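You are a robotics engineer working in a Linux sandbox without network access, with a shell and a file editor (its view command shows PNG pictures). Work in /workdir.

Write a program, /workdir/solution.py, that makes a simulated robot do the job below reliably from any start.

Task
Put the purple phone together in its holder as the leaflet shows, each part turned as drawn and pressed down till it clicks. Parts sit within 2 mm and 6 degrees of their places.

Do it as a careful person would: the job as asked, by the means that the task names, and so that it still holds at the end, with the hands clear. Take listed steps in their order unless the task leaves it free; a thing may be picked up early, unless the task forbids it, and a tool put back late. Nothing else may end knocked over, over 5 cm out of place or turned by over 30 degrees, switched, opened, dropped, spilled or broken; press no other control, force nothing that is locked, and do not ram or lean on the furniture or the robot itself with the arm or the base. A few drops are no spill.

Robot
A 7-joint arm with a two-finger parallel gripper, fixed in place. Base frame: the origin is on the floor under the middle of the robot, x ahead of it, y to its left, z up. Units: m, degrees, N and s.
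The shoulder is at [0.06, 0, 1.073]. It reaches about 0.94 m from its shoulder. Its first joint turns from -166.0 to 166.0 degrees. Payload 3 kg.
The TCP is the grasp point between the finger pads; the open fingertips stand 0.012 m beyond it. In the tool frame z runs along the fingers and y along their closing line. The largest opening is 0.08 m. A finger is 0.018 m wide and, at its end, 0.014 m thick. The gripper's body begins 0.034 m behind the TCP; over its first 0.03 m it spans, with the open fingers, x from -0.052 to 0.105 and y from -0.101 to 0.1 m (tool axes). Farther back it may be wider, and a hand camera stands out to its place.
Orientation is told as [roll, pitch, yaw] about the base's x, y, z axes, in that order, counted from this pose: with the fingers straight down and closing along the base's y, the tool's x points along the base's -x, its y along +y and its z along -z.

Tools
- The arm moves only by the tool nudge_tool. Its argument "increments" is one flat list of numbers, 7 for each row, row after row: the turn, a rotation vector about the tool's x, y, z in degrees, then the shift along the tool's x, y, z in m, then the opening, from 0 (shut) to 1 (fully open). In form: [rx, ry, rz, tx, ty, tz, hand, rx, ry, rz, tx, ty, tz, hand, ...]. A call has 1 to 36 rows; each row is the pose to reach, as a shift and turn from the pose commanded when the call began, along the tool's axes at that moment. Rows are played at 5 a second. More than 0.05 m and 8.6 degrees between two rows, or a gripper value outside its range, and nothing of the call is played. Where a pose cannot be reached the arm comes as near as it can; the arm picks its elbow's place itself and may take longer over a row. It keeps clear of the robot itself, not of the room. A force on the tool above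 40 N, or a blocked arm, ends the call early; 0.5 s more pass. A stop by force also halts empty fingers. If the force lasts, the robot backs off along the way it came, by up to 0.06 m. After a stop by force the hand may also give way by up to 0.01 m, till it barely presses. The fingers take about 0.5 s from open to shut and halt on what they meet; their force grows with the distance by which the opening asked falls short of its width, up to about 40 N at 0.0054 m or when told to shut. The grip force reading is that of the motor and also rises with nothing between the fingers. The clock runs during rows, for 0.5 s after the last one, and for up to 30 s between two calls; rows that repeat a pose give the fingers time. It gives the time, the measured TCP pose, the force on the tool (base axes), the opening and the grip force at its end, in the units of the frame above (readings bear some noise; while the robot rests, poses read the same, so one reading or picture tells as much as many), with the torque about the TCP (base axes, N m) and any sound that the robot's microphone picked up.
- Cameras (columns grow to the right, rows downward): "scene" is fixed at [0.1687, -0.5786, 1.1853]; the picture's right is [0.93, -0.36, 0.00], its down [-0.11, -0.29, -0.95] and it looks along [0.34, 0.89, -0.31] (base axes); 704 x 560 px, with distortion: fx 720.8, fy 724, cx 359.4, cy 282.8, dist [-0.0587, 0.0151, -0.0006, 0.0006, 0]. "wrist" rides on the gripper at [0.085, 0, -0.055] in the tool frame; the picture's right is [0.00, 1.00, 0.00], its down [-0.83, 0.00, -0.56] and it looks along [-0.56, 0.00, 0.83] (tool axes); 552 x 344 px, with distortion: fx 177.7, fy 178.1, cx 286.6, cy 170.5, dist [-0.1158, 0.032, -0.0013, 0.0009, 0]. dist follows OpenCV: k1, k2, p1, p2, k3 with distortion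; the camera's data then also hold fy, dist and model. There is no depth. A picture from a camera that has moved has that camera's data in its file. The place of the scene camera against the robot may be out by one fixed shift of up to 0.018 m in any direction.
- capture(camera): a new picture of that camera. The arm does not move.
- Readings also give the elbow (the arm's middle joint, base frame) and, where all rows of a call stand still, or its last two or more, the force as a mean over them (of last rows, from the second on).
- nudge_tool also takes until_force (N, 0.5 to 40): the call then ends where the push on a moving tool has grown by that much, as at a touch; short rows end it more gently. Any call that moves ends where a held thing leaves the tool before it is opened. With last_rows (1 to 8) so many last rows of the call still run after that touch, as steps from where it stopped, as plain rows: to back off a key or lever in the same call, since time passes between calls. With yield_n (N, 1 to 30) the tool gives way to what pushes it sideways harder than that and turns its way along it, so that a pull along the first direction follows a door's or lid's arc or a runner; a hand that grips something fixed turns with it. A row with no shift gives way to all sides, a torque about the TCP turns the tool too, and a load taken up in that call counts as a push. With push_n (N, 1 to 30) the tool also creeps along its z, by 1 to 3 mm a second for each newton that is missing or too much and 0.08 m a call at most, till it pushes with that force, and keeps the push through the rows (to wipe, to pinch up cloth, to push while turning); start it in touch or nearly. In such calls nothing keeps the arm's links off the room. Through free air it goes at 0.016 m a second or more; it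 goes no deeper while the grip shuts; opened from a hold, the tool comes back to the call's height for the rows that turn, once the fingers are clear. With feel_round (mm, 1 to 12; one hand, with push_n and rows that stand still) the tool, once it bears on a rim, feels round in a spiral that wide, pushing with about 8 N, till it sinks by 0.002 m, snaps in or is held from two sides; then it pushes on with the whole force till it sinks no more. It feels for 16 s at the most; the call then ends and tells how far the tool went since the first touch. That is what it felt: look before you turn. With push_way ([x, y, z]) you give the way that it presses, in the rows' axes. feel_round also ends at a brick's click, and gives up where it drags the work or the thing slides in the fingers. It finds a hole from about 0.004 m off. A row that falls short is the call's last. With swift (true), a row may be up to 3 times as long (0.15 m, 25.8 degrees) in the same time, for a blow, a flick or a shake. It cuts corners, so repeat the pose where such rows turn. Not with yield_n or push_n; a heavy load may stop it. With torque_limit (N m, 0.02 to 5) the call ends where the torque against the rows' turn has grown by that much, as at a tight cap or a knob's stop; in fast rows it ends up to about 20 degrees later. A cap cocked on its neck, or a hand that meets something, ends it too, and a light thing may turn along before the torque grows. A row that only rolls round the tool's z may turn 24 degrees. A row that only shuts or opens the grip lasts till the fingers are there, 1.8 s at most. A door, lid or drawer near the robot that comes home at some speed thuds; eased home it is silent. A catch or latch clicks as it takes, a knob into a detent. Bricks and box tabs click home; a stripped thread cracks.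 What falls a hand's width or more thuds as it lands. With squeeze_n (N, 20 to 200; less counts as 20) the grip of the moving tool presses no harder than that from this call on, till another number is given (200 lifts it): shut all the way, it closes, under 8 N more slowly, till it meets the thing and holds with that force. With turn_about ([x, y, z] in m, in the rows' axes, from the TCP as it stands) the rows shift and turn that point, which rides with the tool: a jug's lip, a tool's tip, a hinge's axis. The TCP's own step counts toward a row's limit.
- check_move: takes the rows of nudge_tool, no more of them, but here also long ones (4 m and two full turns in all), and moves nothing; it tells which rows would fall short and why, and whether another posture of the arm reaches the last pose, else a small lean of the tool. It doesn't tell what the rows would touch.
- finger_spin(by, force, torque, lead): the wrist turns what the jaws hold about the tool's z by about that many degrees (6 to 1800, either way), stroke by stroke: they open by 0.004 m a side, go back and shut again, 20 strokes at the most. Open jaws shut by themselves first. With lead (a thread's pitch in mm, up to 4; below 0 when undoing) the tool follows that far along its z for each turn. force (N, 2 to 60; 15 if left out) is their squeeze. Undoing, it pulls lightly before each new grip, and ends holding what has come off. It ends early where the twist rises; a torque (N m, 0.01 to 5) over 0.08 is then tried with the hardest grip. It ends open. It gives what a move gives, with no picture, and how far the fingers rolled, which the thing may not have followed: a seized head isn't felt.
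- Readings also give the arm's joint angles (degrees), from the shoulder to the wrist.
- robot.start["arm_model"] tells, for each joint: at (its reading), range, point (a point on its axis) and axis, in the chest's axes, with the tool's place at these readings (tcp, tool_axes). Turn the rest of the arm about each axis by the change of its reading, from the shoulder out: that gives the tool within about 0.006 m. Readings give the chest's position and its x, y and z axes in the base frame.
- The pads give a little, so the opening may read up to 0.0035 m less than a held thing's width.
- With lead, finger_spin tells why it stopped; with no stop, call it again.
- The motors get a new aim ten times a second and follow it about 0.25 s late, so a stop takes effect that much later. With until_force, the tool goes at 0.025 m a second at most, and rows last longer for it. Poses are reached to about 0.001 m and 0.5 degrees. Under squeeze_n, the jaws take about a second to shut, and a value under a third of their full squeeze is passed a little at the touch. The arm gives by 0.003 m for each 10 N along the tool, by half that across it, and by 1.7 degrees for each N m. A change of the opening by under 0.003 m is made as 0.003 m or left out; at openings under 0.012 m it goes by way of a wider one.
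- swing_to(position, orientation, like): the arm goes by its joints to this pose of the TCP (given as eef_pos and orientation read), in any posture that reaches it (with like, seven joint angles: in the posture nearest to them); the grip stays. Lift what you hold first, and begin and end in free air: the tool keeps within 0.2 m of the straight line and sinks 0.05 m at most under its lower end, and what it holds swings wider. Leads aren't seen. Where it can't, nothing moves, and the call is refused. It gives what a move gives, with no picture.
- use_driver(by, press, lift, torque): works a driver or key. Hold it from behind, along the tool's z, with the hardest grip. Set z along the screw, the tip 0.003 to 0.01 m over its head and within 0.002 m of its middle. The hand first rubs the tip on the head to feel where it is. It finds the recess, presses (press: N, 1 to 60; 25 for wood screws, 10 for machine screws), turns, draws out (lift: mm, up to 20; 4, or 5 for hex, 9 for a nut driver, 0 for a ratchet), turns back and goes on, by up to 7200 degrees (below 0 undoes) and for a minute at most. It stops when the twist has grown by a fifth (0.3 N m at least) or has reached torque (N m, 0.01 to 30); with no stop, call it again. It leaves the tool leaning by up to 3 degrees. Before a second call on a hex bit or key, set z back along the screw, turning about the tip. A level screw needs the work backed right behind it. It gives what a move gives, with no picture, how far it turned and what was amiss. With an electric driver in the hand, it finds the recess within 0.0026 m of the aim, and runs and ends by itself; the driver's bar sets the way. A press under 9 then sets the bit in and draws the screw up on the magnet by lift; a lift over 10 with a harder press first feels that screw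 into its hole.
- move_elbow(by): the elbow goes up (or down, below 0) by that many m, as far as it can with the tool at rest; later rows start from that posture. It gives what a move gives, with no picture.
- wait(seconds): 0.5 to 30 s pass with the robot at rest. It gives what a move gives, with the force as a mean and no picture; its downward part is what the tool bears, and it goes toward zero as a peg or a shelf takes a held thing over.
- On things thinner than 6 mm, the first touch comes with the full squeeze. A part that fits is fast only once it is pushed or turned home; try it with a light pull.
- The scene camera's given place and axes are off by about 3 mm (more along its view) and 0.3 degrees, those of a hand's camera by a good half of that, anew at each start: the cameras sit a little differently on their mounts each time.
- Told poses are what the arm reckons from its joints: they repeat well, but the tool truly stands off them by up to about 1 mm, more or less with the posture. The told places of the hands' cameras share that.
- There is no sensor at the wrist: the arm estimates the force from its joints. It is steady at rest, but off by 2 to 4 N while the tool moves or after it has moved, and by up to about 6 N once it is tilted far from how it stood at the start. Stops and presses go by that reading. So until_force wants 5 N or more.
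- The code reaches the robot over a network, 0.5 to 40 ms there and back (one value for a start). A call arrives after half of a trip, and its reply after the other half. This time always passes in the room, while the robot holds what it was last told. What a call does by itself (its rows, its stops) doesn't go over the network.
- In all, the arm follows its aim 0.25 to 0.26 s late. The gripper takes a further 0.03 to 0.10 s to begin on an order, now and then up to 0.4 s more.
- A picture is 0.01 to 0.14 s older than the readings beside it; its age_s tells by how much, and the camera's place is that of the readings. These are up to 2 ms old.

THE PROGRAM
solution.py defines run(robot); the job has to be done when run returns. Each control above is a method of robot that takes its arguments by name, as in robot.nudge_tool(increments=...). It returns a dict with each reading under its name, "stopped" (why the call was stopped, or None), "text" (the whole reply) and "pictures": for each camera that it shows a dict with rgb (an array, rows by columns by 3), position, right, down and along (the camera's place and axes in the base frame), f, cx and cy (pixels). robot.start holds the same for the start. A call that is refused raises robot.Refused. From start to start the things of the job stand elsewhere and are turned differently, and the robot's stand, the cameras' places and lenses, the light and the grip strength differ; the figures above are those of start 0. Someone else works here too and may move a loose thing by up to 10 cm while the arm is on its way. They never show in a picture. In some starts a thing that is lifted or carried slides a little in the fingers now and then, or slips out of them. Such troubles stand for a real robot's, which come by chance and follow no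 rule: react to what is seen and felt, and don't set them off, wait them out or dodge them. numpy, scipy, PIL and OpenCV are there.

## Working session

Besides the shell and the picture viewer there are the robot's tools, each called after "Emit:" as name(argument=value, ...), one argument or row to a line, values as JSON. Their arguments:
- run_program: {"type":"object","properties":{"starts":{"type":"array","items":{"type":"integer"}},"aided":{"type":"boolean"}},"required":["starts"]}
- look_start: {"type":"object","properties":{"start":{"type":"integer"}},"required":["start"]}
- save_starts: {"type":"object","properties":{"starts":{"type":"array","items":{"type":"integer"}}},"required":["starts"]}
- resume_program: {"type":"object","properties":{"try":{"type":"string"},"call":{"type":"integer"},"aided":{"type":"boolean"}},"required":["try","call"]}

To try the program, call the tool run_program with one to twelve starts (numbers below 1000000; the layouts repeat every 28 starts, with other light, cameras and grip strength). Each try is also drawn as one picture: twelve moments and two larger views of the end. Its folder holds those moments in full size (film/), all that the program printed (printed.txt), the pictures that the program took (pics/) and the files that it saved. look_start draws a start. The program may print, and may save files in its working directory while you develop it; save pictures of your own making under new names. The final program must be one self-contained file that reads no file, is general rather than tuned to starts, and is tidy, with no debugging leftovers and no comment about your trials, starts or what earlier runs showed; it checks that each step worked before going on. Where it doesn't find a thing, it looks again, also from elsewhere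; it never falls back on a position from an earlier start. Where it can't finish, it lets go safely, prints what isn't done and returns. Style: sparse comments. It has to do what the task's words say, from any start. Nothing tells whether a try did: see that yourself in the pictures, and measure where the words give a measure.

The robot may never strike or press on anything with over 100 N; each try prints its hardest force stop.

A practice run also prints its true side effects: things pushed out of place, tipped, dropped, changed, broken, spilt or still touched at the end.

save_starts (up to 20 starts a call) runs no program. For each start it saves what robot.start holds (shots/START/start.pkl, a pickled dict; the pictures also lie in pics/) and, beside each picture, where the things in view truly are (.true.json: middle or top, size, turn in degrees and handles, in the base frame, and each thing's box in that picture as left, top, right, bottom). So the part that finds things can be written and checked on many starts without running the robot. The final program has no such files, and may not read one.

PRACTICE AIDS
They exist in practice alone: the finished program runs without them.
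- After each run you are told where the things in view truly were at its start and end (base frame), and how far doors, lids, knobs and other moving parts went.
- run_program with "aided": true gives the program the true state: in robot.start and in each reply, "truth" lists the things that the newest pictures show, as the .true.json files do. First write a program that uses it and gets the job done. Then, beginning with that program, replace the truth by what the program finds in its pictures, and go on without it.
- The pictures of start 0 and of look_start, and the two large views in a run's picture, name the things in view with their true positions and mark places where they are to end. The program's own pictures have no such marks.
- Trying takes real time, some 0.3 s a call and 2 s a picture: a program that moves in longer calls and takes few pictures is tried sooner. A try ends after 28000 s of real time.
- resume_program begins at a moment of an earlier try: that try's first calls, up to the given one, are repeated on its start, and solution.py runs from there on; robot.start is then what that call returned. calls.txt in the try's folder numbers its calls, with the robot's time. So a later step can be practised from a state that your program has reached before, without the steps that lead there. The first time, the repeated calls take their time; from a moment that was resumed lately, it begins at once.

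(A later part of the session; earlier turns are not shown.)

```bash
cd /workdir && ls && cat build.sh && wc -l src/*
```

```text
__pycache__
arm0.py
arm1.py
arm2.py
ba.pkl
ba.py
build.sh
dev.py
engine.py
ex1.py
ex10.py
ex2.py
ex3.py
ex4.py
ex5.py
ex6.py
ex7.py
ex8.py
ex9.py
geom.py
lib0.py
models0.py
mos.py
ortho2.py
pics
refine.py
refine2.py
runs
seats.py
shots
show.py
solution.py
src
start0
summ.py
sweep.py
t1.py
t2.py
t3.py
t4.py
tmp
vis.py
x1.py
x2.py
x3.py
x4.py
x5.py
x6.py
x7.py
#!/bin/bash
cd /workdir
if [ "$1" = final ]; then cat src/p[0-9]*.py | grep -v '#D$' | sed -E 's/, tag=("[^"]*"|part\.name \+ "[^"]*")//; s/\(self, tag=""\)/(self)/' > solution.py
else cat src/p[0-9]*.py src/dev_tail.py $2 > solution.py; fi
python3 -m py_compile solution.py
   33 src/dev_tail.py
   49 src/p1_geometry.py
   85 src/p2_shapes.py
   65 src/p3_parts.py
  217 src/p4_vision.py
  116 src/p5_arm.py
  206 src/p6_job.py
  771 total
```

```bash
cd /workdir && cat src/p1_geometry.py src/p3_parts.py
```

```text
"""Puts the purple phone together in its holder. Lengths are in mm, angles in degrees, poses are 4x4 matrices."""
from dataclasses import dataclass

import cv2
import numpy as np
from scipy.spatial.transform import Rotation


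# ---------------------------------------------------------------- geometry

def twist(values):
    pose = np.eye(4)
    pose[:3, :3] = Rotation.from_rotvec(values[3:6], degrees=True).as_matrix()
    pose[:3, 3] = values[:3]
    return pose


def untwist(pose):
    return np.r_[pose[:3, 3], Rotation.from_matrix(pose[:3, :3]).as_rotvec(degrees=True)]


def frame(x=0.0, y=0.0, z=0.0, yaw=0.0):
    return twist([x, y, z, 0, 0, yaw])


def at_height(pose, z):
    return frame(z=z - pose[2, 3]) @ pose


def inv(pose):
    return np.linalg.inv(pose)


def apply(pose, points):
    return np.asarray(points, float) @ pose[:3, :3].T + pose[:3, 3]


def yaw_of(pose):
    return np.degrees(np.arctan2(-pose[0, 1], pose[1, 1]))


def wrap(angle, period=360.0):
    return (angle + period / 2) % period - period / 2


def apart(a, b):
    return np.hypot(*(a[:2, 3] - b[:2, 3]))


PALETTE = dict(
    silver=(94, 93, 84), yellow=(153, 121, 19), black=(28, 28, 27), pink=(122, 81, 63), grey=(46, 47, 41),
    green=(21, 65, 38), gold=(120, 95, 40), steel=(81, 82, 79), teal=(16, 46, 54), chip=(30, 31, 30),
    tin=(63, 71, 70), white=(149, 148, 140), orange=(143, 81, 21), blue=(40, 64, 92), lens=(29, 30, 29),
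    glass=(36, 37, 38), red=(127, 39, 35), copper=(89, 60, 37), brass=(105, 84, 51), navy=(37, 37, 44),
    purple=(52, 34, 68), lilac=(82, 68, 92), slate=(33, 37, 41), mat=(1, 85, 120), table=(105, 121, 105))


@dataclass(frozen=True)
class Part:
    """The phone's frame has its origin on the holder's pad and the holder's arrow at -x; a part's lies on its foot."""

    name: str
    mat: str
    rest: tuple     # x, y and turn of its labelled post on the mat
    seat: tuple     # x, y and z in the phone, once it is home
    grip: tuple     # x, y and z of the fingertips in the part's frame, and the hand's heading
    width: float    # between the fingers
    floor: float    # z in the phone above which the fingertips clear its neighbours
    press: tuple    # x, y and z in the phone of the spot to press, once it is home

    @property
    def shape(self):
        return SHAPES[self.name]


STEPS = [
    Part("chassis", "large", (0, -94, 0), (0, 0, 0), (0, 0, -1.5, 180), 66, -5, (9, 8.85, 2.4)),
    Part("port board", "small", (-81, 46, 0), (57.5, -14.8, 2.3), (2.5, 0, -1.5, 180), 25.5, 4.6, (60, -14.7, 6.6)),
    Part("logic board", "large", (0, 0, 0), (-4, 0, 2.4), (2, -21, -1.3, 180), 16, 4.6, (-8, -21, 5.3)),
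    Part("headphone module", "small", (81, 46, 0), (-61.5, 15.75, 2.4), (0, 0, 0.8, 90), 10, 5.9, (-61.5, 17, 6.5)),
    Part("ear speaker", "small", (27, 46, 0), (-61.5, 0, 2.4), (0, 0, 0.8, 90), 8, 5.9, (-61.5, 0, 6.5)),
    Part("selfie camera", "small", (-27, 46, 0), (-61.5, -16, 2.4), (0, 0, -0.2, 90), 9, 5.9, (-61.5, -18, 6.7)),
    Part("coin motor", "small", (-27, -4, 0), (57.5, 23.6, 2.3), (2.5, 0, 0.8, 180), 9, 5.3, (60, 24, 6.3)),
    Part("speaker block", "small", (-81, -4, 0), (57.9, 8.3, 2.4), (2, 0, 1.8, 180), 16, 7.2, (60, 8.3, 7.6)),
    Part("square shield", "small", (-81, -56, 0), (-43, 17, 4.5), (0, 0, -0.9, 180), 19, 5.9, (-43, 18, 6.6)),
    Part("zoom camera", "small", (81, -4, 0), (-43, -3, 4.5), (0, 0, 0, 180), 10, 7.2, (-43, -3, 8.6)),
    Part("wide camera", "small", (27, -4, 0), (-43, -19, 4.5), (0, -3, 0, 90), 12, 7.2, (-43, -21, 8.4)),
    Part("memory card", "small", (81, -56, 0), (30, -21, 5.3), (-3.5, 0, -1.9, 180), 11, 6.9, (30, -27, 6.4)),
    Part("micro sim", "small", (27, -56, 0), (11.5, -21, 5.3), (0, 0, -1.9, 180), 12, 6.9, (11.5, -21, 6.4)),
    Part("long shield", "small", (-27, -56, 0), (-15, -21, 4), (6, 0, -0.9, 180), 12, 5.9, (-15, -27, 6.5)),
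    Part("link board", "small", (-81, -108, 0), (48.5, -21, 3.9), (0, -3, -0.9, 90), 15, 7, (52, -24, 6.2)),
    Part("pouch battery", "small", (-54, 108, 0), (9, 8.85, 2.5), (0, 0, 0.8, 180), 37.6, 7.1, (9, 8.85, 6.8)),
    Part("antenna cover", "small", (-27, -108, -90), (-61.5, 0, 2.4), (0, 0, 3.2, 180), 50, 4.6, (-61.5, 0, 8)),
    Part("charging coil", "small", (54, 108, 0), (9, 8.85, 7), (0, 0, -1.9, 180), 37.6, 7.4, (9, 8.85, 7.9)),
    Part("back shell", "large", (0, 96, 0), (0, 0, 4.3), (0, 0, 0.5, 180), 66, -5, (0, 0, 9.5)),
    Part("camera bezel", "small", (27, -108, 90), (-43, -11, 9.5), (0, 0, -0.9, 90), 17, 10.5, (-43, -11, 11.6)),
]
MATS = {"small": slab(222, 288, 7, -8, "mat", foot=-11), "large": slab(178, 288, 7, -8, "mat", foot=-11)}
POST_TOP = -2.8
BENCH_GUESS = 754.0


def shifted(shape, x, y, turn=0, z=0):
    """A shape moved by x, y, z after a turn by a multiple of 90 degrees."""
    pose, across = frame(x, y, 0, turn), round(turn / 90) % 2
    return [(*apply(pose, [cx, cy, 0])[:2], *((b, a) if across else (a, b)), radius, foot + z, top + z, colour)
            for cx, cy, a, b, radius, foot, top, colour in shape]


def laid_mat(name, parts):
    return [MATS[name]] + [layer for part in parts if part.mat == name for layer in shifted(part.shape, *part.rest)]


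KIT = [*shifted([MATS["small"]], 235, -35), *shifted([MATS["large"]], -228, -35), *HOLDER]
```

```bash
cd /workdir && cat src/p4_vision.py src/p5_arm.py
```

```text
# ---------------------------------------------------------------- seeing

FINGER = [(12, 9, 15), (-8, 10, 20), (-20, 11, 31), (-34, 11, 33)]  # z, half width, thickness


class View:
    """One picture with its lens and its camera's pose; `clear` is 0 where the hand hides the room."""

    known_rays = {}

    def __init__(self, picture, mount=np.eye(4)):
        self.rgb = picture["rgb"].astype(np.float32)
        self.size = np.array(self.rgb.shape[1::-1])
        u, _, vt = np.linalg.svd(np.array([picture[k] for k in ("right", "down", "along")], float).T)
        self.pose = frame(*np.array(picture["position"]) * 1000)
        self.pose[:3, :3] = u @ vt
        self.pose = self.pose @ mount
        self.focal = np.array([picture["f"], picture.get("fy", picture["f"])], float)
        self.centre = np.array([picture["cx"], picture["cy"]], float)
        self.dist = np.array(picture.get("dist", np.zeros(5)), float)
        self.clear = np.ones(self.rgb.shape[:2], np.float32)

    def hide_hand(self, tool, opening):
        seen = inv(self.pose) @ tool
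        for side in (-1, 1):
            corners = [(i * half, side * (opening / 2 + j * thickness), z)
                       for z, half, thickness in FINGER for i in (-1, 1) for j in (0, 1)]
            cv2.fillConvexPoly(self.clear, cv2.convexHull(np.int32(np.round(self.pixels(apply(seen, corners))))), 0)
        self.clear[int(self.pixels(apply(seen, [0, 0, -27]))[1]):] = 0

    @property
    def rays(self):
        key = (*self.focal, *self.centre, *self.dist)
        if key not in self.known_rays:
            grid = np.stack(np.meshgrid(*map(np.arange, self.size)), -1).astype(float)
            lens = np.array([[self.focal[0], 0, self.centre[0]], [0, self.focal[1], self.centre[1]], [0, 0, 1]])
            flat = cv2.undistortPointsIter(grid.reshape(-1, 1, 2), lens, self.dist, None, None, (3, 60, 1e-7))
            self.known_rays[key] = np.float32(np.dstack([flat.reshape(grid.shape), np.ones(grid.shape[:2])]))
        return self.known_rays[key]

    def pixels(self, points):
        """Pixels of points given in the camera's frame."""
        depth = np.maximum(points[..., 2], 1.0)
        x, y = (np.clip(points[..., i] / depth, -3, 3) for i in (0, 1))
        k1, k2, p1, p2, k3 = self.dist
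        r2 = x * x + y * y
        gain = 1 + r2 * (k1 + r2 * (k2 + r2 * k3))
        bent = [x * gain + 2 * p1 * x * y + p2 * (r2 + 2 * x * x), y * gain + p1 * (r2 + 2 * y * y) + 2 * p2 * x * y]
        return np.stack(bent, -1) * self.focal + self.centre

    def boxes(self, seen, shape, margin):
        """Pixel bounds of each layer of a shape whose pose in the camera's frame is `seen`."""
        corners = [[(x + i * a / 2, y + j * b / 2, z) for i in (-1, 0, 1) for j in (-1, 0, 1) for z in (foot, top)]
                   for x, y, a, b, _, foot, top, _ in shape]
        uv = self.pixels(apply(seen, corners))
        return np.clip(np.c_[uv.min(1) - margin, uv.max(1) + margin + 1], 0, np.tile(self.size, 2)).astype(int)

    def from_above(self, plane, ticks):
        """The picture laid out on a grid in the plane z = 0 of a pose, and where the camera sees that plane."""
        uv = np.float32(self.pixels(apply(inv(self.pose) @ plane, flat_grid(ticks))))
        return cv2.remap(self.rgb, uv, None, cv2.INTER_LINEAR), cv2.remap(self.clear, uv, None, cv2.INTER_LINEAR) > 0.99


def flat_grid(ticks):
    return np.dstack([*np.meshgrid(ticks, ticks), np.zeros((len(ticks), len(ticks)))])


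def blur(image, sigma):
    return cv2.GaussianBlur(image, (0, 0), sigma).reshape(image.shape)


def outline_distance(px, py, layer):
    x, y, length, width, radius = map(float, layer[:5])
    qx, qy = np.abs(px - x) - (length / 2 - radius), np.abs(py - y) - (width / 2 - radius)
    return np.hypot(np.maximum(qx, 0), np.maximum(qy, 0)) + np.minimum(np.maximum(qx, qy), 0) - radius


def radius_of(shape):
    return max(np.hypot(abs(x) + length / 2, abs(y) + width / 2) for x, y, length, width, *_ in shape)


def likeness(photo, seen, plan, counts):
    """Correlation of the plan with the photo at each shift, over the pixels that are seen and that count."""
    def sums(image, kernel):
        return cv2.matchTemplate(image, kernel, cv2.TM_CCORR)

    photo, plan = (photo - 70) * seen[..., None], (plan - 70) * counts[..., None]
    area = np.maximum(sums(seen, counts), 1)
    photo_sum = np.dstack([sums(channel, counts) for channel in cv2.split(photo)])
    plan_sum = np.dstack([sums(seen, channel) for channel in cv2.split(plan)])
    shared = sums(photo, plan) - (photo_sum * plan_sum).sum(2) / area
    photo_spread = sums((photo ** 2).sum(2), counts) - (photo_sum ** 2).sum(2) / area
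    plan_spread = sums(seen, (plan ** 2).sum(2)) - (plan_sum ** 2).sum(2) / area
    scores = shared / np.sqrt((np.abs(photo_spread) + 20 * area) * (np.abs(plan_spread) + 20 * area))
    return scores * np.minimum(area / (0.7 * counts.sum()), 1)


def search(view, shape, around, within, turns, ground, step, avoid=()):
    """The level pose within `within` of `around` at which the shape's plan best fits the view, and its score."""
    margin = 3 * step + 1
    half = int((radius_of(shape) + margin) / step) + 1
    span = int(within / step) + 1
    grid = flat_grid(np.arange(-half, half + 1) * step)
    plan, nearest = np.float32(grid * 0 + PALETTE[ground]), np.inf
    for layer in shape:
        distance = outline_distance(grid[..., 0], grid[..., 1], layer)
        plan += np.float32(np.clip(0.5 - distance / step, 0, 1))[..., None] * (np.float32(PALETTE[layer[7]]) - plan)
        nearest = np.minimum(nearest, distance)
    plan, counts = blur(plan, 1.0), np.float32(nearest < margin)
    photo, seen = view.from_above(around @ frame(z=shape[0][6]), np.arange(-half - span, half + span + 1) * step)
    places = apply(around, flat_grid(np.arange(-span, span + 1) * step))
    allowed = np.linalg.norm(places - around[:3, 3], axis=2) <= within
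    for other in avoid:
        allowed &= np.linalg.norm(places[..., :2] - other[:2, 3], axis=2) > 8
    best = around, 0.0
    for turn in turns:
        spin = cv2.getRotationMatrix2D((half, half), -float(turn), 1)
        turned, mask = (cv2.warpAffine(image, spin, counts.shape) for image in (plan, counts))
        scores = likeness(photo, np.float32(seen), turned, np.float32(mask > 0.99)) * allowed
        row, column = np.unravel_index(scores.argmax(), scores.shape)
        if scores[row, column] > best[1]:
            best = around @ frame((column - span) * step, (row - span) * step, 0, turn), float(scores[row, column])
    return best


def coverage(distance):
    return np.clip(0.5 - distance / (np.hypot(*np.gradient(distance)) + 1e-6), 0, 1)


class Match:
    """Compares a shape with one view by their edges; the colours of its faces are taken from the view."""

    def __init__(self, view, shape, seen, scale):
        self.view, self.shape, self.scale = view, shape, scale
        boxes = view.boxes(seen, shape, 8 + 3 * scale)
        self.low, self.high = boxes[:, :2].min(0), boxes[:, 2:].max(0)
        self.area = np.s_[self.low[1]:self.high[1], self.low[0]:self.high[0]]
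        self.clear = view.clear[self.area][..., None]
        self.usable = (self.high - self.low).min() > 8 and self.clear.sum() > 50
        if self.usable:
            self.weights = [np.maximum(blur(self.clear, sigma), 1e-3) for sigma in (scale, 2.5 + scale)]
            self.data = self.edges(view.rgb[self.area])
            self.names = sorted({layer[7] for layer in shape} | {layer[7] + " side" for layer in shape
                                                                 if layer[6] > layer[5]})

    def edges(self, image):
        image = image * self.clear
        return (blur(image, self.scale) / self.weights[0] - blur(image, 2.5 + self.scale) / self.weights[1]) * self.clear

    def draw(self, seen, colours):
        back = np.float32(inv(seen))
        eye, rays = back[:3, 3], self.view.rays[self.area] @ back[:3, :3].T
        slant = rays[..., :2] / np.maximum(-rays[..., 2:], 0.02)
        image = np.zeros((*rays.shape[:2], colours.shape[1]), np.float32)
        boxes = np.clip(self.view.boxes(seen, self.shape, 2), np.tile(self.low, 2), np.tile(self.high, 2))
        for layer, (u0, v0, u1, v1) in zip(self.shape, boxes - np.tile(self.low, 2)):
            if u1 - u0 < 2 or v1 - v0 < 2:
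                continue
            at, (foot, top, name) = np.s_[v0:v1, u0:u1], layer[5:]
            cuts = [outline_distance(*(eye[i] + slant[at][..., i] * (eye[2] - z) for i in (0, 1)), layer)
                    for z in np.linspace(top, foot, 1 + min(int(np.ceil(top - foot)), 5), dtype=np.float32)]
            for face, distance in [(name + " side", np.min(cuts, 0))] * (top > foot) + [(name, cuts[0])]:
                image[at] += coverage(distance)[..., None] * (colours[self.names.index(face)] - image[at])
        return self.edges(blur(image, 0.9))

    def explain(self, values):
        """Face colours that come nearest to the given weighted pixel values."""
        basis = self.basis * self.trust
        return np.linalg.solve(basis.T @ basis + 0.02 * np.eye(len(self.names)), basis.T @ values)

    def compare(self, seen):
        basis = self.draw(seen, np.eye(len(self.names), dtype=np.float32))
        self.band = np.abs(basis).max(2) > 0.01
        self.basis, data = basis[self.band], self.data[self.band]
        self.trust = np.ones((len(data), 1), np.float32)
        for _ in range(2):
            self.colours = np.float32(self.explain(data * self.trust))
            self.drawn = self.basis @ self.colours
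            miss = np.linalg.norm(data - self.drawn, axis=1, keepdims=True)
            self.noise = max(np.median(miss), 1.0) if len(miss) else 1.0
            self.trust = (1 + (miss / (2.5 * self.noise)) ** 2) ** -0.5
        self.score = float(((data ** 2).sum() - (miss ** 2).sum()) / ((data ** 2).sum() + 1e-6))
        return ((data - self.drawn) * self.trust / self.noise).ravel()

    def change(self, seen):
        """How the drawing differs at a nearby pose, less what other colours would explain."""
        step = (self.draw(seen, self.colours)[self.band] - self.drawn) * self.trust
        return ((step - (self.basis * self.trust) @ self.explain(step)) / self.noise).ravel()


def fit(views, shape, seen_by, spread, scales=(2.0, 0.7)):
    """The parameters for which seen_by(view, parameters) lays the shape onto each view, and the worst view's score.

    `spread` tells how far each parameter is expected to lie from zero.
    """
    spread = np.asarray(spread, float)
    free, values, matches = np.flatnonzero(spread), np.zeros(len(spread)), []
    for scale in scales:
        matches = [match for view in views if (match := Match(view, shape, seen_by(view, values), scale)).usable]
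        for _ in range(8 if matches else 0):
            residual = np.concatenate([match.compare(seen_by(match.view, values)) for match in matches])
            slopes = np.array([np.concatenate([match.change(seen_by(match.view, values + nudge)) for match in matches])
                               for nudge in 0.05 * np.eye(len(values))[free]]) / 0.05
            prior = ((3 + 3 * scale) / spread[free]) ** 2
            step = np.linalg.solve(slopes @ slopes.T + np.diag(prior), slopes @ residual - prior * values[free])
            largest = np.abs(step).max()
            values[free] += step * (0.5 + scale) / max(largest, 0.5 + scale)
            if largest < 0.05 * scale:
                break
    return values, min((match.score for match in matches), default=0.0)


def refine(views, shape, pose, spread, scales=(2.0, 0.7)):
    values, score = fit(views, shape, lambda view, p: inv(view.pose) @ pose @ twist(p), spread, scales)
    return pose @ twist(values), score


# ---------------------------------------------------------------- the arm

SHOULDER = np.array([60.0, 0.0, 1073.0])
REACH = 695.0
TIP = frame(z=12)
CAMERA_OFFSET = 85.0


def hand_at(x, y, z, heading, pitch=0.0):
    """The tool's pose with the fingertips at x, y, z; the camera trails the heading."""
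    return frame(x, y, z, heading) @ twist([0, 0, 0, 0, 180 + pitch, 0]) @ inv(TIP)


def camera_over(x, y, z, heading):
    return frame(x, y, z, heading) @ hand_at(CAMERA_OFFSET, 0, 0, 0)


def lowest_tip(tool):
    return apply(tool @ TIP, [(-9, 0, 0), (9, 0, 0)])[:, 2].min()


def stretch(tool):
    """How far the arm's wrist is from its shoulder."""
    out = apply(tool, [0, 0, -207]) - SHOULDER
    across = out - (out @ tool[:3, 2]) * tool[:3, 2]
    return np.linalg.norm(out - 88 * across / np.linalg.norm(across))


def outward(tool):
    direction = tool[:2, 3] - SHOULDER[:2]
    return direction / np.linalg.norm(direction)


def azimuth(tool):
    return np.degrees(np.arctan2(*outward(tool)[::-1]))


def within_reach(tool):
    while stretch(tool) > REACH:
        tool = frame(*-5 * outward(tool)) @ tool
    return tool


def wound_yaw(tool):
    """The tool's yaw, counted so that no turn between two such values passes the last joint's stop."""
    return azimuth(tool) + 45 - wrap(azimuth(tool) - yaw_of(tool) + 45)


def path(start, end, pace):
    turn = wound_yaw(end) - wound_yaw(start)
    lean = untwist(frame(yaw=-turn) @ end @ inv(start))[3:]
    shift = end[:3, 3] - start[:3, 3]
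    count = int(max(np.linalg.norm(shift) / pace, (abs(turn) + np.linalg.norm(lean)) / 8)) + 1
    poses = []
    for share in np.arange(1, count + 1) / count:
        pose = frame(yaw=turn * share) @ twist([0, 0, 0, *lean * share]) @ start
        pose[:3, 3] = start[:3, 3] + shift * share
        poses.append(pose)
    return poses


class Arm:
    """Moves to absolute poses by keeping track of the pose last commanded."""

    def __init__(self, robot):
        self.robot, self.dice = robot, np.random.default_rng(0)
        self.read(robot.start)
        self.aim, self.gap = self.pose, min(self.width, 80.0)

    def read(self, reply):
        self.pose = frame(*np.array(reply["eef_pos"]) * 1000)
        self.pose[:3, :3] = Rotation.from_euler("xyz", reply["orientation"], degrees=True).as_matrix() * [-1, 1, -1]
        self.width = reply["gripper_width"] * 1000
        self.force = np.array(reply.get("mean force", reply["force"]))
        self.clicked = "snap" in str(reply.get("heard")) or "click" in str(reply.get("heard"))
        self.stopped = reply.get("stopped")
        self.reply = reply  #D
        if self.stopped or reply.get("heard") or "reach" in reply["text"]: log("   >>", self.stopped, reply.get("heard"), [l for l in reply["text"].split("\n") if "reach" in l], reply["joint angles"])  #D

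    def play(self, poses, touching=False, **options):
        rows = [untwist(inv(self.aim) @ pose) for pose in poses]
        increments = [float(value) for row in rows for value in (*row[3:], *row[:3] / 1000, self.gap / 80)]
        self.read(self.robot.nudge_tool(increments=increments, **options))
        lag = untwist(inv(poses[-1]) @ self.pose)
        if self.stopped:
            self.aim = self.pose
        else:
            self.aim = poses[-1] @ twist(lag * (0 if touching else 0.3 if np.abs(lag).max() < 1.5 else 1))
        return not self.stopped

    def move(self, target, pace=35.0, rest=1, **options):
        while len(poses := path(self.aim, target, pace)) + rest > 36:
            if not self.play(poses[:30], **options):
                return False
        return self.play(poses + [target] * rest, **options)

    def settle(self, target, tolerance, radius=0.0):
        """The joints come to rest in coarse steps, so the aim is varied a little till the fingertips land well."""
        aim = target
        for attempt in range(12):
            if not self.move(aim, pace=10, rest=2):
                return False
            error = untwist(self.pose @ TIP @ inv(target @ TIP))
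            error[:3] = (self.pose @ TIP - target @ TIP)[:3, 3]
            miss = np.linalg.norm([*error[:2], 0.5 * error[2], 0.6 * radius * np.radians(error[5])])
            if miss < tolerance * (1 + 0.08 * attempt):
                break
            aim = target @ TIP @ twist(self.dice.normal(0, [0.05, 0.05, 0.15, 0.12, 0.12, 0.06])) @ inv(TIP)
        log("   settle", attempt + 1, untwist(inv(target) @ self.pose), self.force)  #D
        return True

    def set_fingers(self, gap, squeeze=20):
        self.gap = float(np.clip(gap, 0, 80))
        return self.play([self.aim], touching=True, squeeze_n=squeeze)
```

```bash
cd /workdir && cat src/p6_job.py src/dev_tail.py
```

```text
# ---------------------------------------------------------------- the job

CRUISE = 20.0
CALIBRATION_VIEWS = [(-60, -25, 45), (-40, -32, 90), (40, -32, 90), (60, -25, 135), (85, 0, 180), (-10, 0, 180),
                     (60, 30, 225)]
PHONE_VIEWS = [(75, 0, 180), (0, 0, 180), (0, -40, 90)]
FIRMEST_PRESS = 34.0


class Trouble(Exception):
    pass


class Job:
    def __init__(self, robot):
        self.robot, self.arm = robot, Arm(robot)
        self.mount = np.eye(4)
        self.phone = frame(450, 200, BENCH_GUESS)
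        self.mats = {}
        self.levels = {name: [] for name in MATS}
        self.left = list(STEPS)

    def look(self, tag=""):
        picture = self.robot.capture(camera="wrist")["pictures"]["wrist"]
        keep(self, tag, picture)  #D
        view = View(picture, self.mount)
        view.hide_hand(self.arm.pose, self.arm.width)
        return view

    def raised(self, tool, height=CRUISE):
        return frame(z=max(0.0, self.phone[2, 3] + height - lowest_tip(tool))) @ tool

    def rise(self):
        above = self.raised(self.arm.aim)
        return above[2, 3] < self.arm.aim[2, 3] + 2 or self.arm.move(above, pace=10, rest=0)

    def travel(self, tool, gap=None):
        """Goes to a pose, or to above it if it lies below the cruising height."""
        if not self.rise():
            return False
        if gap is not None:
            self.arm.gap = min(gap, 80)
        return self.arm.move(self.raised(tool))

    def look_from(self, tool, gap=80, tag=""):
        self.travel(within_reach(self.raised(tool)), gap)
        return self.look(tag)

    def find_holder(self):
        scene = View(self.robot.start["pictures"]["scene"])
        self.phone, score = search(scene, KIT, self.phone, 600, np.arange(-135, 45, 7.5), "table", 8)
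        log("scene", xyz(self.phone), score)  #D
        view = self.look_from(self.phone @ camera_over(0, -170, 260, 90), tag="survey")
        self.phone, score = search(view, HOLDER, self.phone, 100, np.arange(-21, 22, 3), "table", 2.5)
        log("survey", xyz(self.phone), score)  #D
        self.phone, score = refine([view], HOLDER, self.phone, [5, 5, 0, 0, 0, 3])
        log("survey", xyz(self.phone), score)  #D

    def find_mats(self):
        view = self.look_from(self.phone @ camera_over(0, -170, 260, 90), tag="survey")
        for name, side in (("small", 240), ("large", -230)):
            shape = laid_mat(name, self.left)
            pose, score = search(view, shape, self.phone @ frame(side, -30, POST_TOP), 150, np.arange(-20, 21, 2), "table", 3)
            log(name, xyz(pose), score)  #D
            self.mats[name], score = refine([view], [MATS[name]], pose, [5, 5, 0, 0, 0, 3])
            log(name, xyz(self.mats[name]), score)  #D

    def touch_pad(self):
        spot = self.phone @ hand_at(0, 0, 0, 90)
        self.travel(spot, gap=0)
        self.arm.move(self.raised(spot, 6), pace=5, rest=2)
        slack = self.arm.force[2]
        while self.arm.force[2] - slack < 3:
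            if lowest_tip(self.arm.aim) < self.phone[2, 3] - 15:
                raise Trouble("the holder's pad was not felt")
            self.arm.play([frame(z=-1.5) @ self.arm.aim] * 3, touching=True)
            log("  touch", lowest_tip(self.arm.pose), self.arm.force)  #D
        self.phone = at_height(self.phone, lowest_tip(self.arm.pose))

    def calibrate(self):
        """Finds the holder and the camera's true place on the hand from views all round the holder."""
        views = [self.look_from(self.phone @ camera_over(x, y, 38, heading), tag="calib") for x, y, heading in CALIBRATION_VIEWS]
        values, score = fit(views, HOLDER, lambda view, p: inv(view.pose @ twist(p[6:])) @ self.phone @ twist(p[:6]),
                            [5, 5, 0, 0, 0, 2, 3, 3, 3, 0.3, 0.3, 0.3], scales=(5.0, 2.5, 0.7))
        self.phone, self.mount = self.phone @ twist(values[:6]), self.mount @ twist(values[6:])
        log("calibrated", xyz(self.phone), values, score)  #D

    def measure_phone(self, shape):
        views = [self.look_from(self.phone @ camera_over(x, y, CRUISE, heading), tag="phone") for x, y, heading in PHONE_VIEWS]
        pose, score = refine(views, shape, self.phone, [2, 2, 1, 0, 0, 1])
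        log("phone", xyz(inv(self.phone) @ pose), score)  #D
        return at_height(pose, self.phone[2, 3])

    def grip_for(self, part, pose):
        """The hand's pose in the part's frame: upright if the arm reaches it, else leaning as little as will do."""
        x, y, z, heading = part.grip
        leeway = 33 if part.width > 60 else 0
        grips = [hand_at(x - leeway * pitch / 24, y, z, heading, pitch) for pitch in sorted(range(-24, 25, 3), key=abs)]
        return min(grips, key=lambda grip: max(stretch(pose @ grip), REACH))

    def overhead(self, spot, size):
        """A pose from which the camera looks down on all that lies within `size` of a spot."""
        tool = self.raised(spot @ camera_over(-15 - 0.4 * size, 0, 0.6 * size, 0))
        if stretch(tool) > REACH:
            tool = frame(*spot[:3, 3], azimuth(spot) + 160) @ hand_at(57, 0, 0.7 * size, 0, pitch=20)
        return tool

    def locate(self, part, guess):
        size = radius_of(part.shape)
        gap = round(part.width) + 5
        views = [self.look_from(self.overhead(guess @ frame(yaw=part.grip[3]), size), gap, part.name + " over")]
        pose, score = search(views[0], part.shape, guess, 12, np.arange(-9, 10, 3), "mat", max(0.5, size / 60))
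        log("  search", xyz(inv(guess) @ pose), score)  #D
        views.append(self.look_from(pose @ self.grip_for(part, pose), gap, part.name + " pre"))
        pose, score = refine(views, part.shape, pose, [2, 2, 1, 0, 0, 4])
        log("  refine", xyz(inv(guess) @ pose), score, xyz(pose), truth(self, part))  #D
        self.levels[part.mat].append(pose[2, 3])
        return at_height(pose, np.median(self.levels[part.mat] + [self.mats[part.mat][2, 3]] * 2))

    def pick(self, part, pose):
        """Grips the part and lifts it; returns its pose in the tool's frame."""
        arm = self.arm
        grip = self.grip_for(part, pose)
        self.travel(pose @ grip, round(part.width) + 5)
        arm.settle(pose @ grip, 0.4)
        w0 = arm.width  #D
        arm.set_fingers(part.width - 0.2, squeeze=200)
        log("  closed", w0 - part.width, arm.width - part.width, arm.reply["grip_force"])  #D
        arm.set_fingers(0)
        held = inv(arm.pose) @ pose
        planned = inv(grip)
        log("  gripped", part.width, arm.width, arm.reply["grip_force"], untwist(inv(planned) @ held), "pitch", untwist(inv(hand_at(*part.grip)) @ grip)[4], stretch(arm.pose), arm.reply["joint angles"])  #D
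        closing = (np.array(planned[:3, 3]) - held[:3, 3]) * [0, 1, 0]
        held = frame(*closing) @ held
        self.rise()
        self.held = held  #D
        check_held(self, part, self.look(part.name + " lifted"), held, "lifted")  #D
        return held

    def place(self, part, held):
        arm = self.arm
        tool = self.phone @ frame(*part.seat) @ frame(z=1.4) @ inv(held)
        tool = self.raised(tool, part.floor)
        if not self.travel(tool):
            log("  lost at", xyz(inv(self.phone) @ arm.pose @ held), arm.width)  #D
            self.look(part.name + " lost"); t = truth(self, part); log("  lies at", t and (apply(inv(self.phone), t[0]), t[1] - yaw_of(self.phone), t[2]))  #D
            self.look_from(frame(z=40) @ arm.aim, 40, part.name + " lost2"); t = truth(self, part); log("  lies at", t and (apply(inv(self.phone), t[0]), t[1] - yaw_of(self.phone), t[2]))  #D
            arm.set_fingers(0)
            raise Trouble("dropped " + part.name)
        view = self.look(part.name + " held")
        check_held(self, part, view, held)  #D
        arm.settle(tool, 0.22, radius_of(part.shape))
        log("  release", arm.width, xyz(inv(self.phone @ frame(*part.seat)) @ arm.pose @ held))  #D
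        arm.set_fingers(max(12.5, part.width + 4))
        self.rise()
        check_seat(self, part, "placed")  #D

    def press(self, part):
        arm = self.arm
        spot = self.phone @ hand_at(*part.press, part.grip[3])
        self.travel(spot, gap=0)
        arm.set_fingers(0)
        arm.move(frame(z=4) @ spot, pace=10, rest=3)
        slack, trace = arm.force[2], []
        for depth in np.arange(0, 22, 2.5):
            arm.play([frame(*-0.2 * depth * outward(spot), -depth) @ spot] * 3, touching=True)
            trace.append((round(lowest_tip(arm.pose) - self.phone[2, 3], 1), round(arm.force[2] - slack)))  #D
            if arm.clicked or arm.stopped or arm.force[2] - slack > FIRMEST_PRESS - 3:
                break
        clicked = arm.clicked
        log("  press", clicked, part.press[2], [(float(a), b) for a, b in trace], arm.force, untwist(inv(spot) @ arm.pose)[:2])  #D
        arm.move(self.raised(spot), pace=10, rest=0)
        return clicked

    def install(self, part):
        log(part.name)  #D
        pose = self.locate(part, self.mats[part.mat] @ frame(part.rest[0], part.rest[1], 0, part.rest[2]))
        held = self.pick(part, pose)
        self.place(part, held)
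        if not self.press(part) and part.name != "chassis":
            check_seat(self, part, "failed")  #D
            self.look_from(self.overhead(self.phone @ frame(*part.seat, 180), 10), tag=part.name + " failed over")  #D
            raise Trouble(part.name)
        self.left.remove(part)
        if part.name == "chassis":
            self.phone = self.measure_phone(CHASSIS_MARKS)
        if part.name == "logic board":  #D
            self.measure_phone(shifted(BOARD_MARKS, -4, 0, 0, 3))  #D

    def run(self):
        self.find_holder()
        self.touch_pad()
        self.calibrate()
        self.find_mats()
        for part in STEPS:
            try:  #D
                self.install(part)
            except Trouble as e:  #D
                log("  TROUBLE", e)  #D
        self.travel(self.phone @ hand_at(0, -120, 200, 90), gap=80)


def run(robot):
    Job(robot).run()


import pickle, time
np.set_printoptions(precision=2, suppress=True, linewidth=200)
T0 = time.time(); PICS = []; TRUTH = {}
def log(*a): print(f"{time.time()-T0:4.0f}", *[round(float(x), 2) if isinstance(x, (float, np.floating)) else x for x in a], flush=True)
def xyz(T): return np.r_[T[:3, 3], yaw_of(T)]
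def keep(job, tag, picture):
    with open("pics.pkl", "ab") as f: pickle.dump(dict(tag=tag, pic=picture, tool=job.arm.pose, width=job.arm.width, mount=job.mount, phone=job.phone, truth=TRUTH.get("now"), held=getattr(job, "held", None)), f)
def truth(job, part):
    t = [t for t in TRUTH.get("now") or [] if t["name"].endswith(part.name)]
    return (np.array(t[0]["centre"]) * 1000, t[0]["yaw"], t[0]["tilt"]) if t else None
def check_held(job, part, view, held, tag="held"):
    pose = job.arm.pose @ held
    found, score = refine([view], part.shape, pose, [1.5, 1.5, 0.5, 0, 0, 0])
    t = truth(job, part)
    log("  " + tag, job.arm.width, xyz(inv(pose) @ found), score, "truth", t and (apply(inv(pose), t[0]), t[1] - yaw_of(pose), t[2]))
def check_seat(job, part, tag):
    view = job.look(part.name + " " + tag); seat = job.phone @ frame(*part.seat) @ frame(z=1.2)
    found, score = refine([view], part.shape, seat, [1.5, 1.5, 0.1, 0, 0, 3])
    t = truth(job, part)
    log("  " + tag, xyz(inv(seat) @ found), score, "truth", t and (apply(inv(seat), t[0]), t[1] - yaw_of(seat), t[2]))
class Spy:
    def __init__(s, r): s.r = r; s.start = r.start; s.Refused = r.Refused
    def __getattr__(s, k):
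        def call(**kw):
            o = getattr(s.r, k)(**kw)
            if k == "capture":
                t = o.get("truth"); TRUTH["now"] = t["things"] if isinstance(t, dict) and "things" in t else t
            return o
        return call
_run = run
def run(robot): _run(Spy(robot))
```

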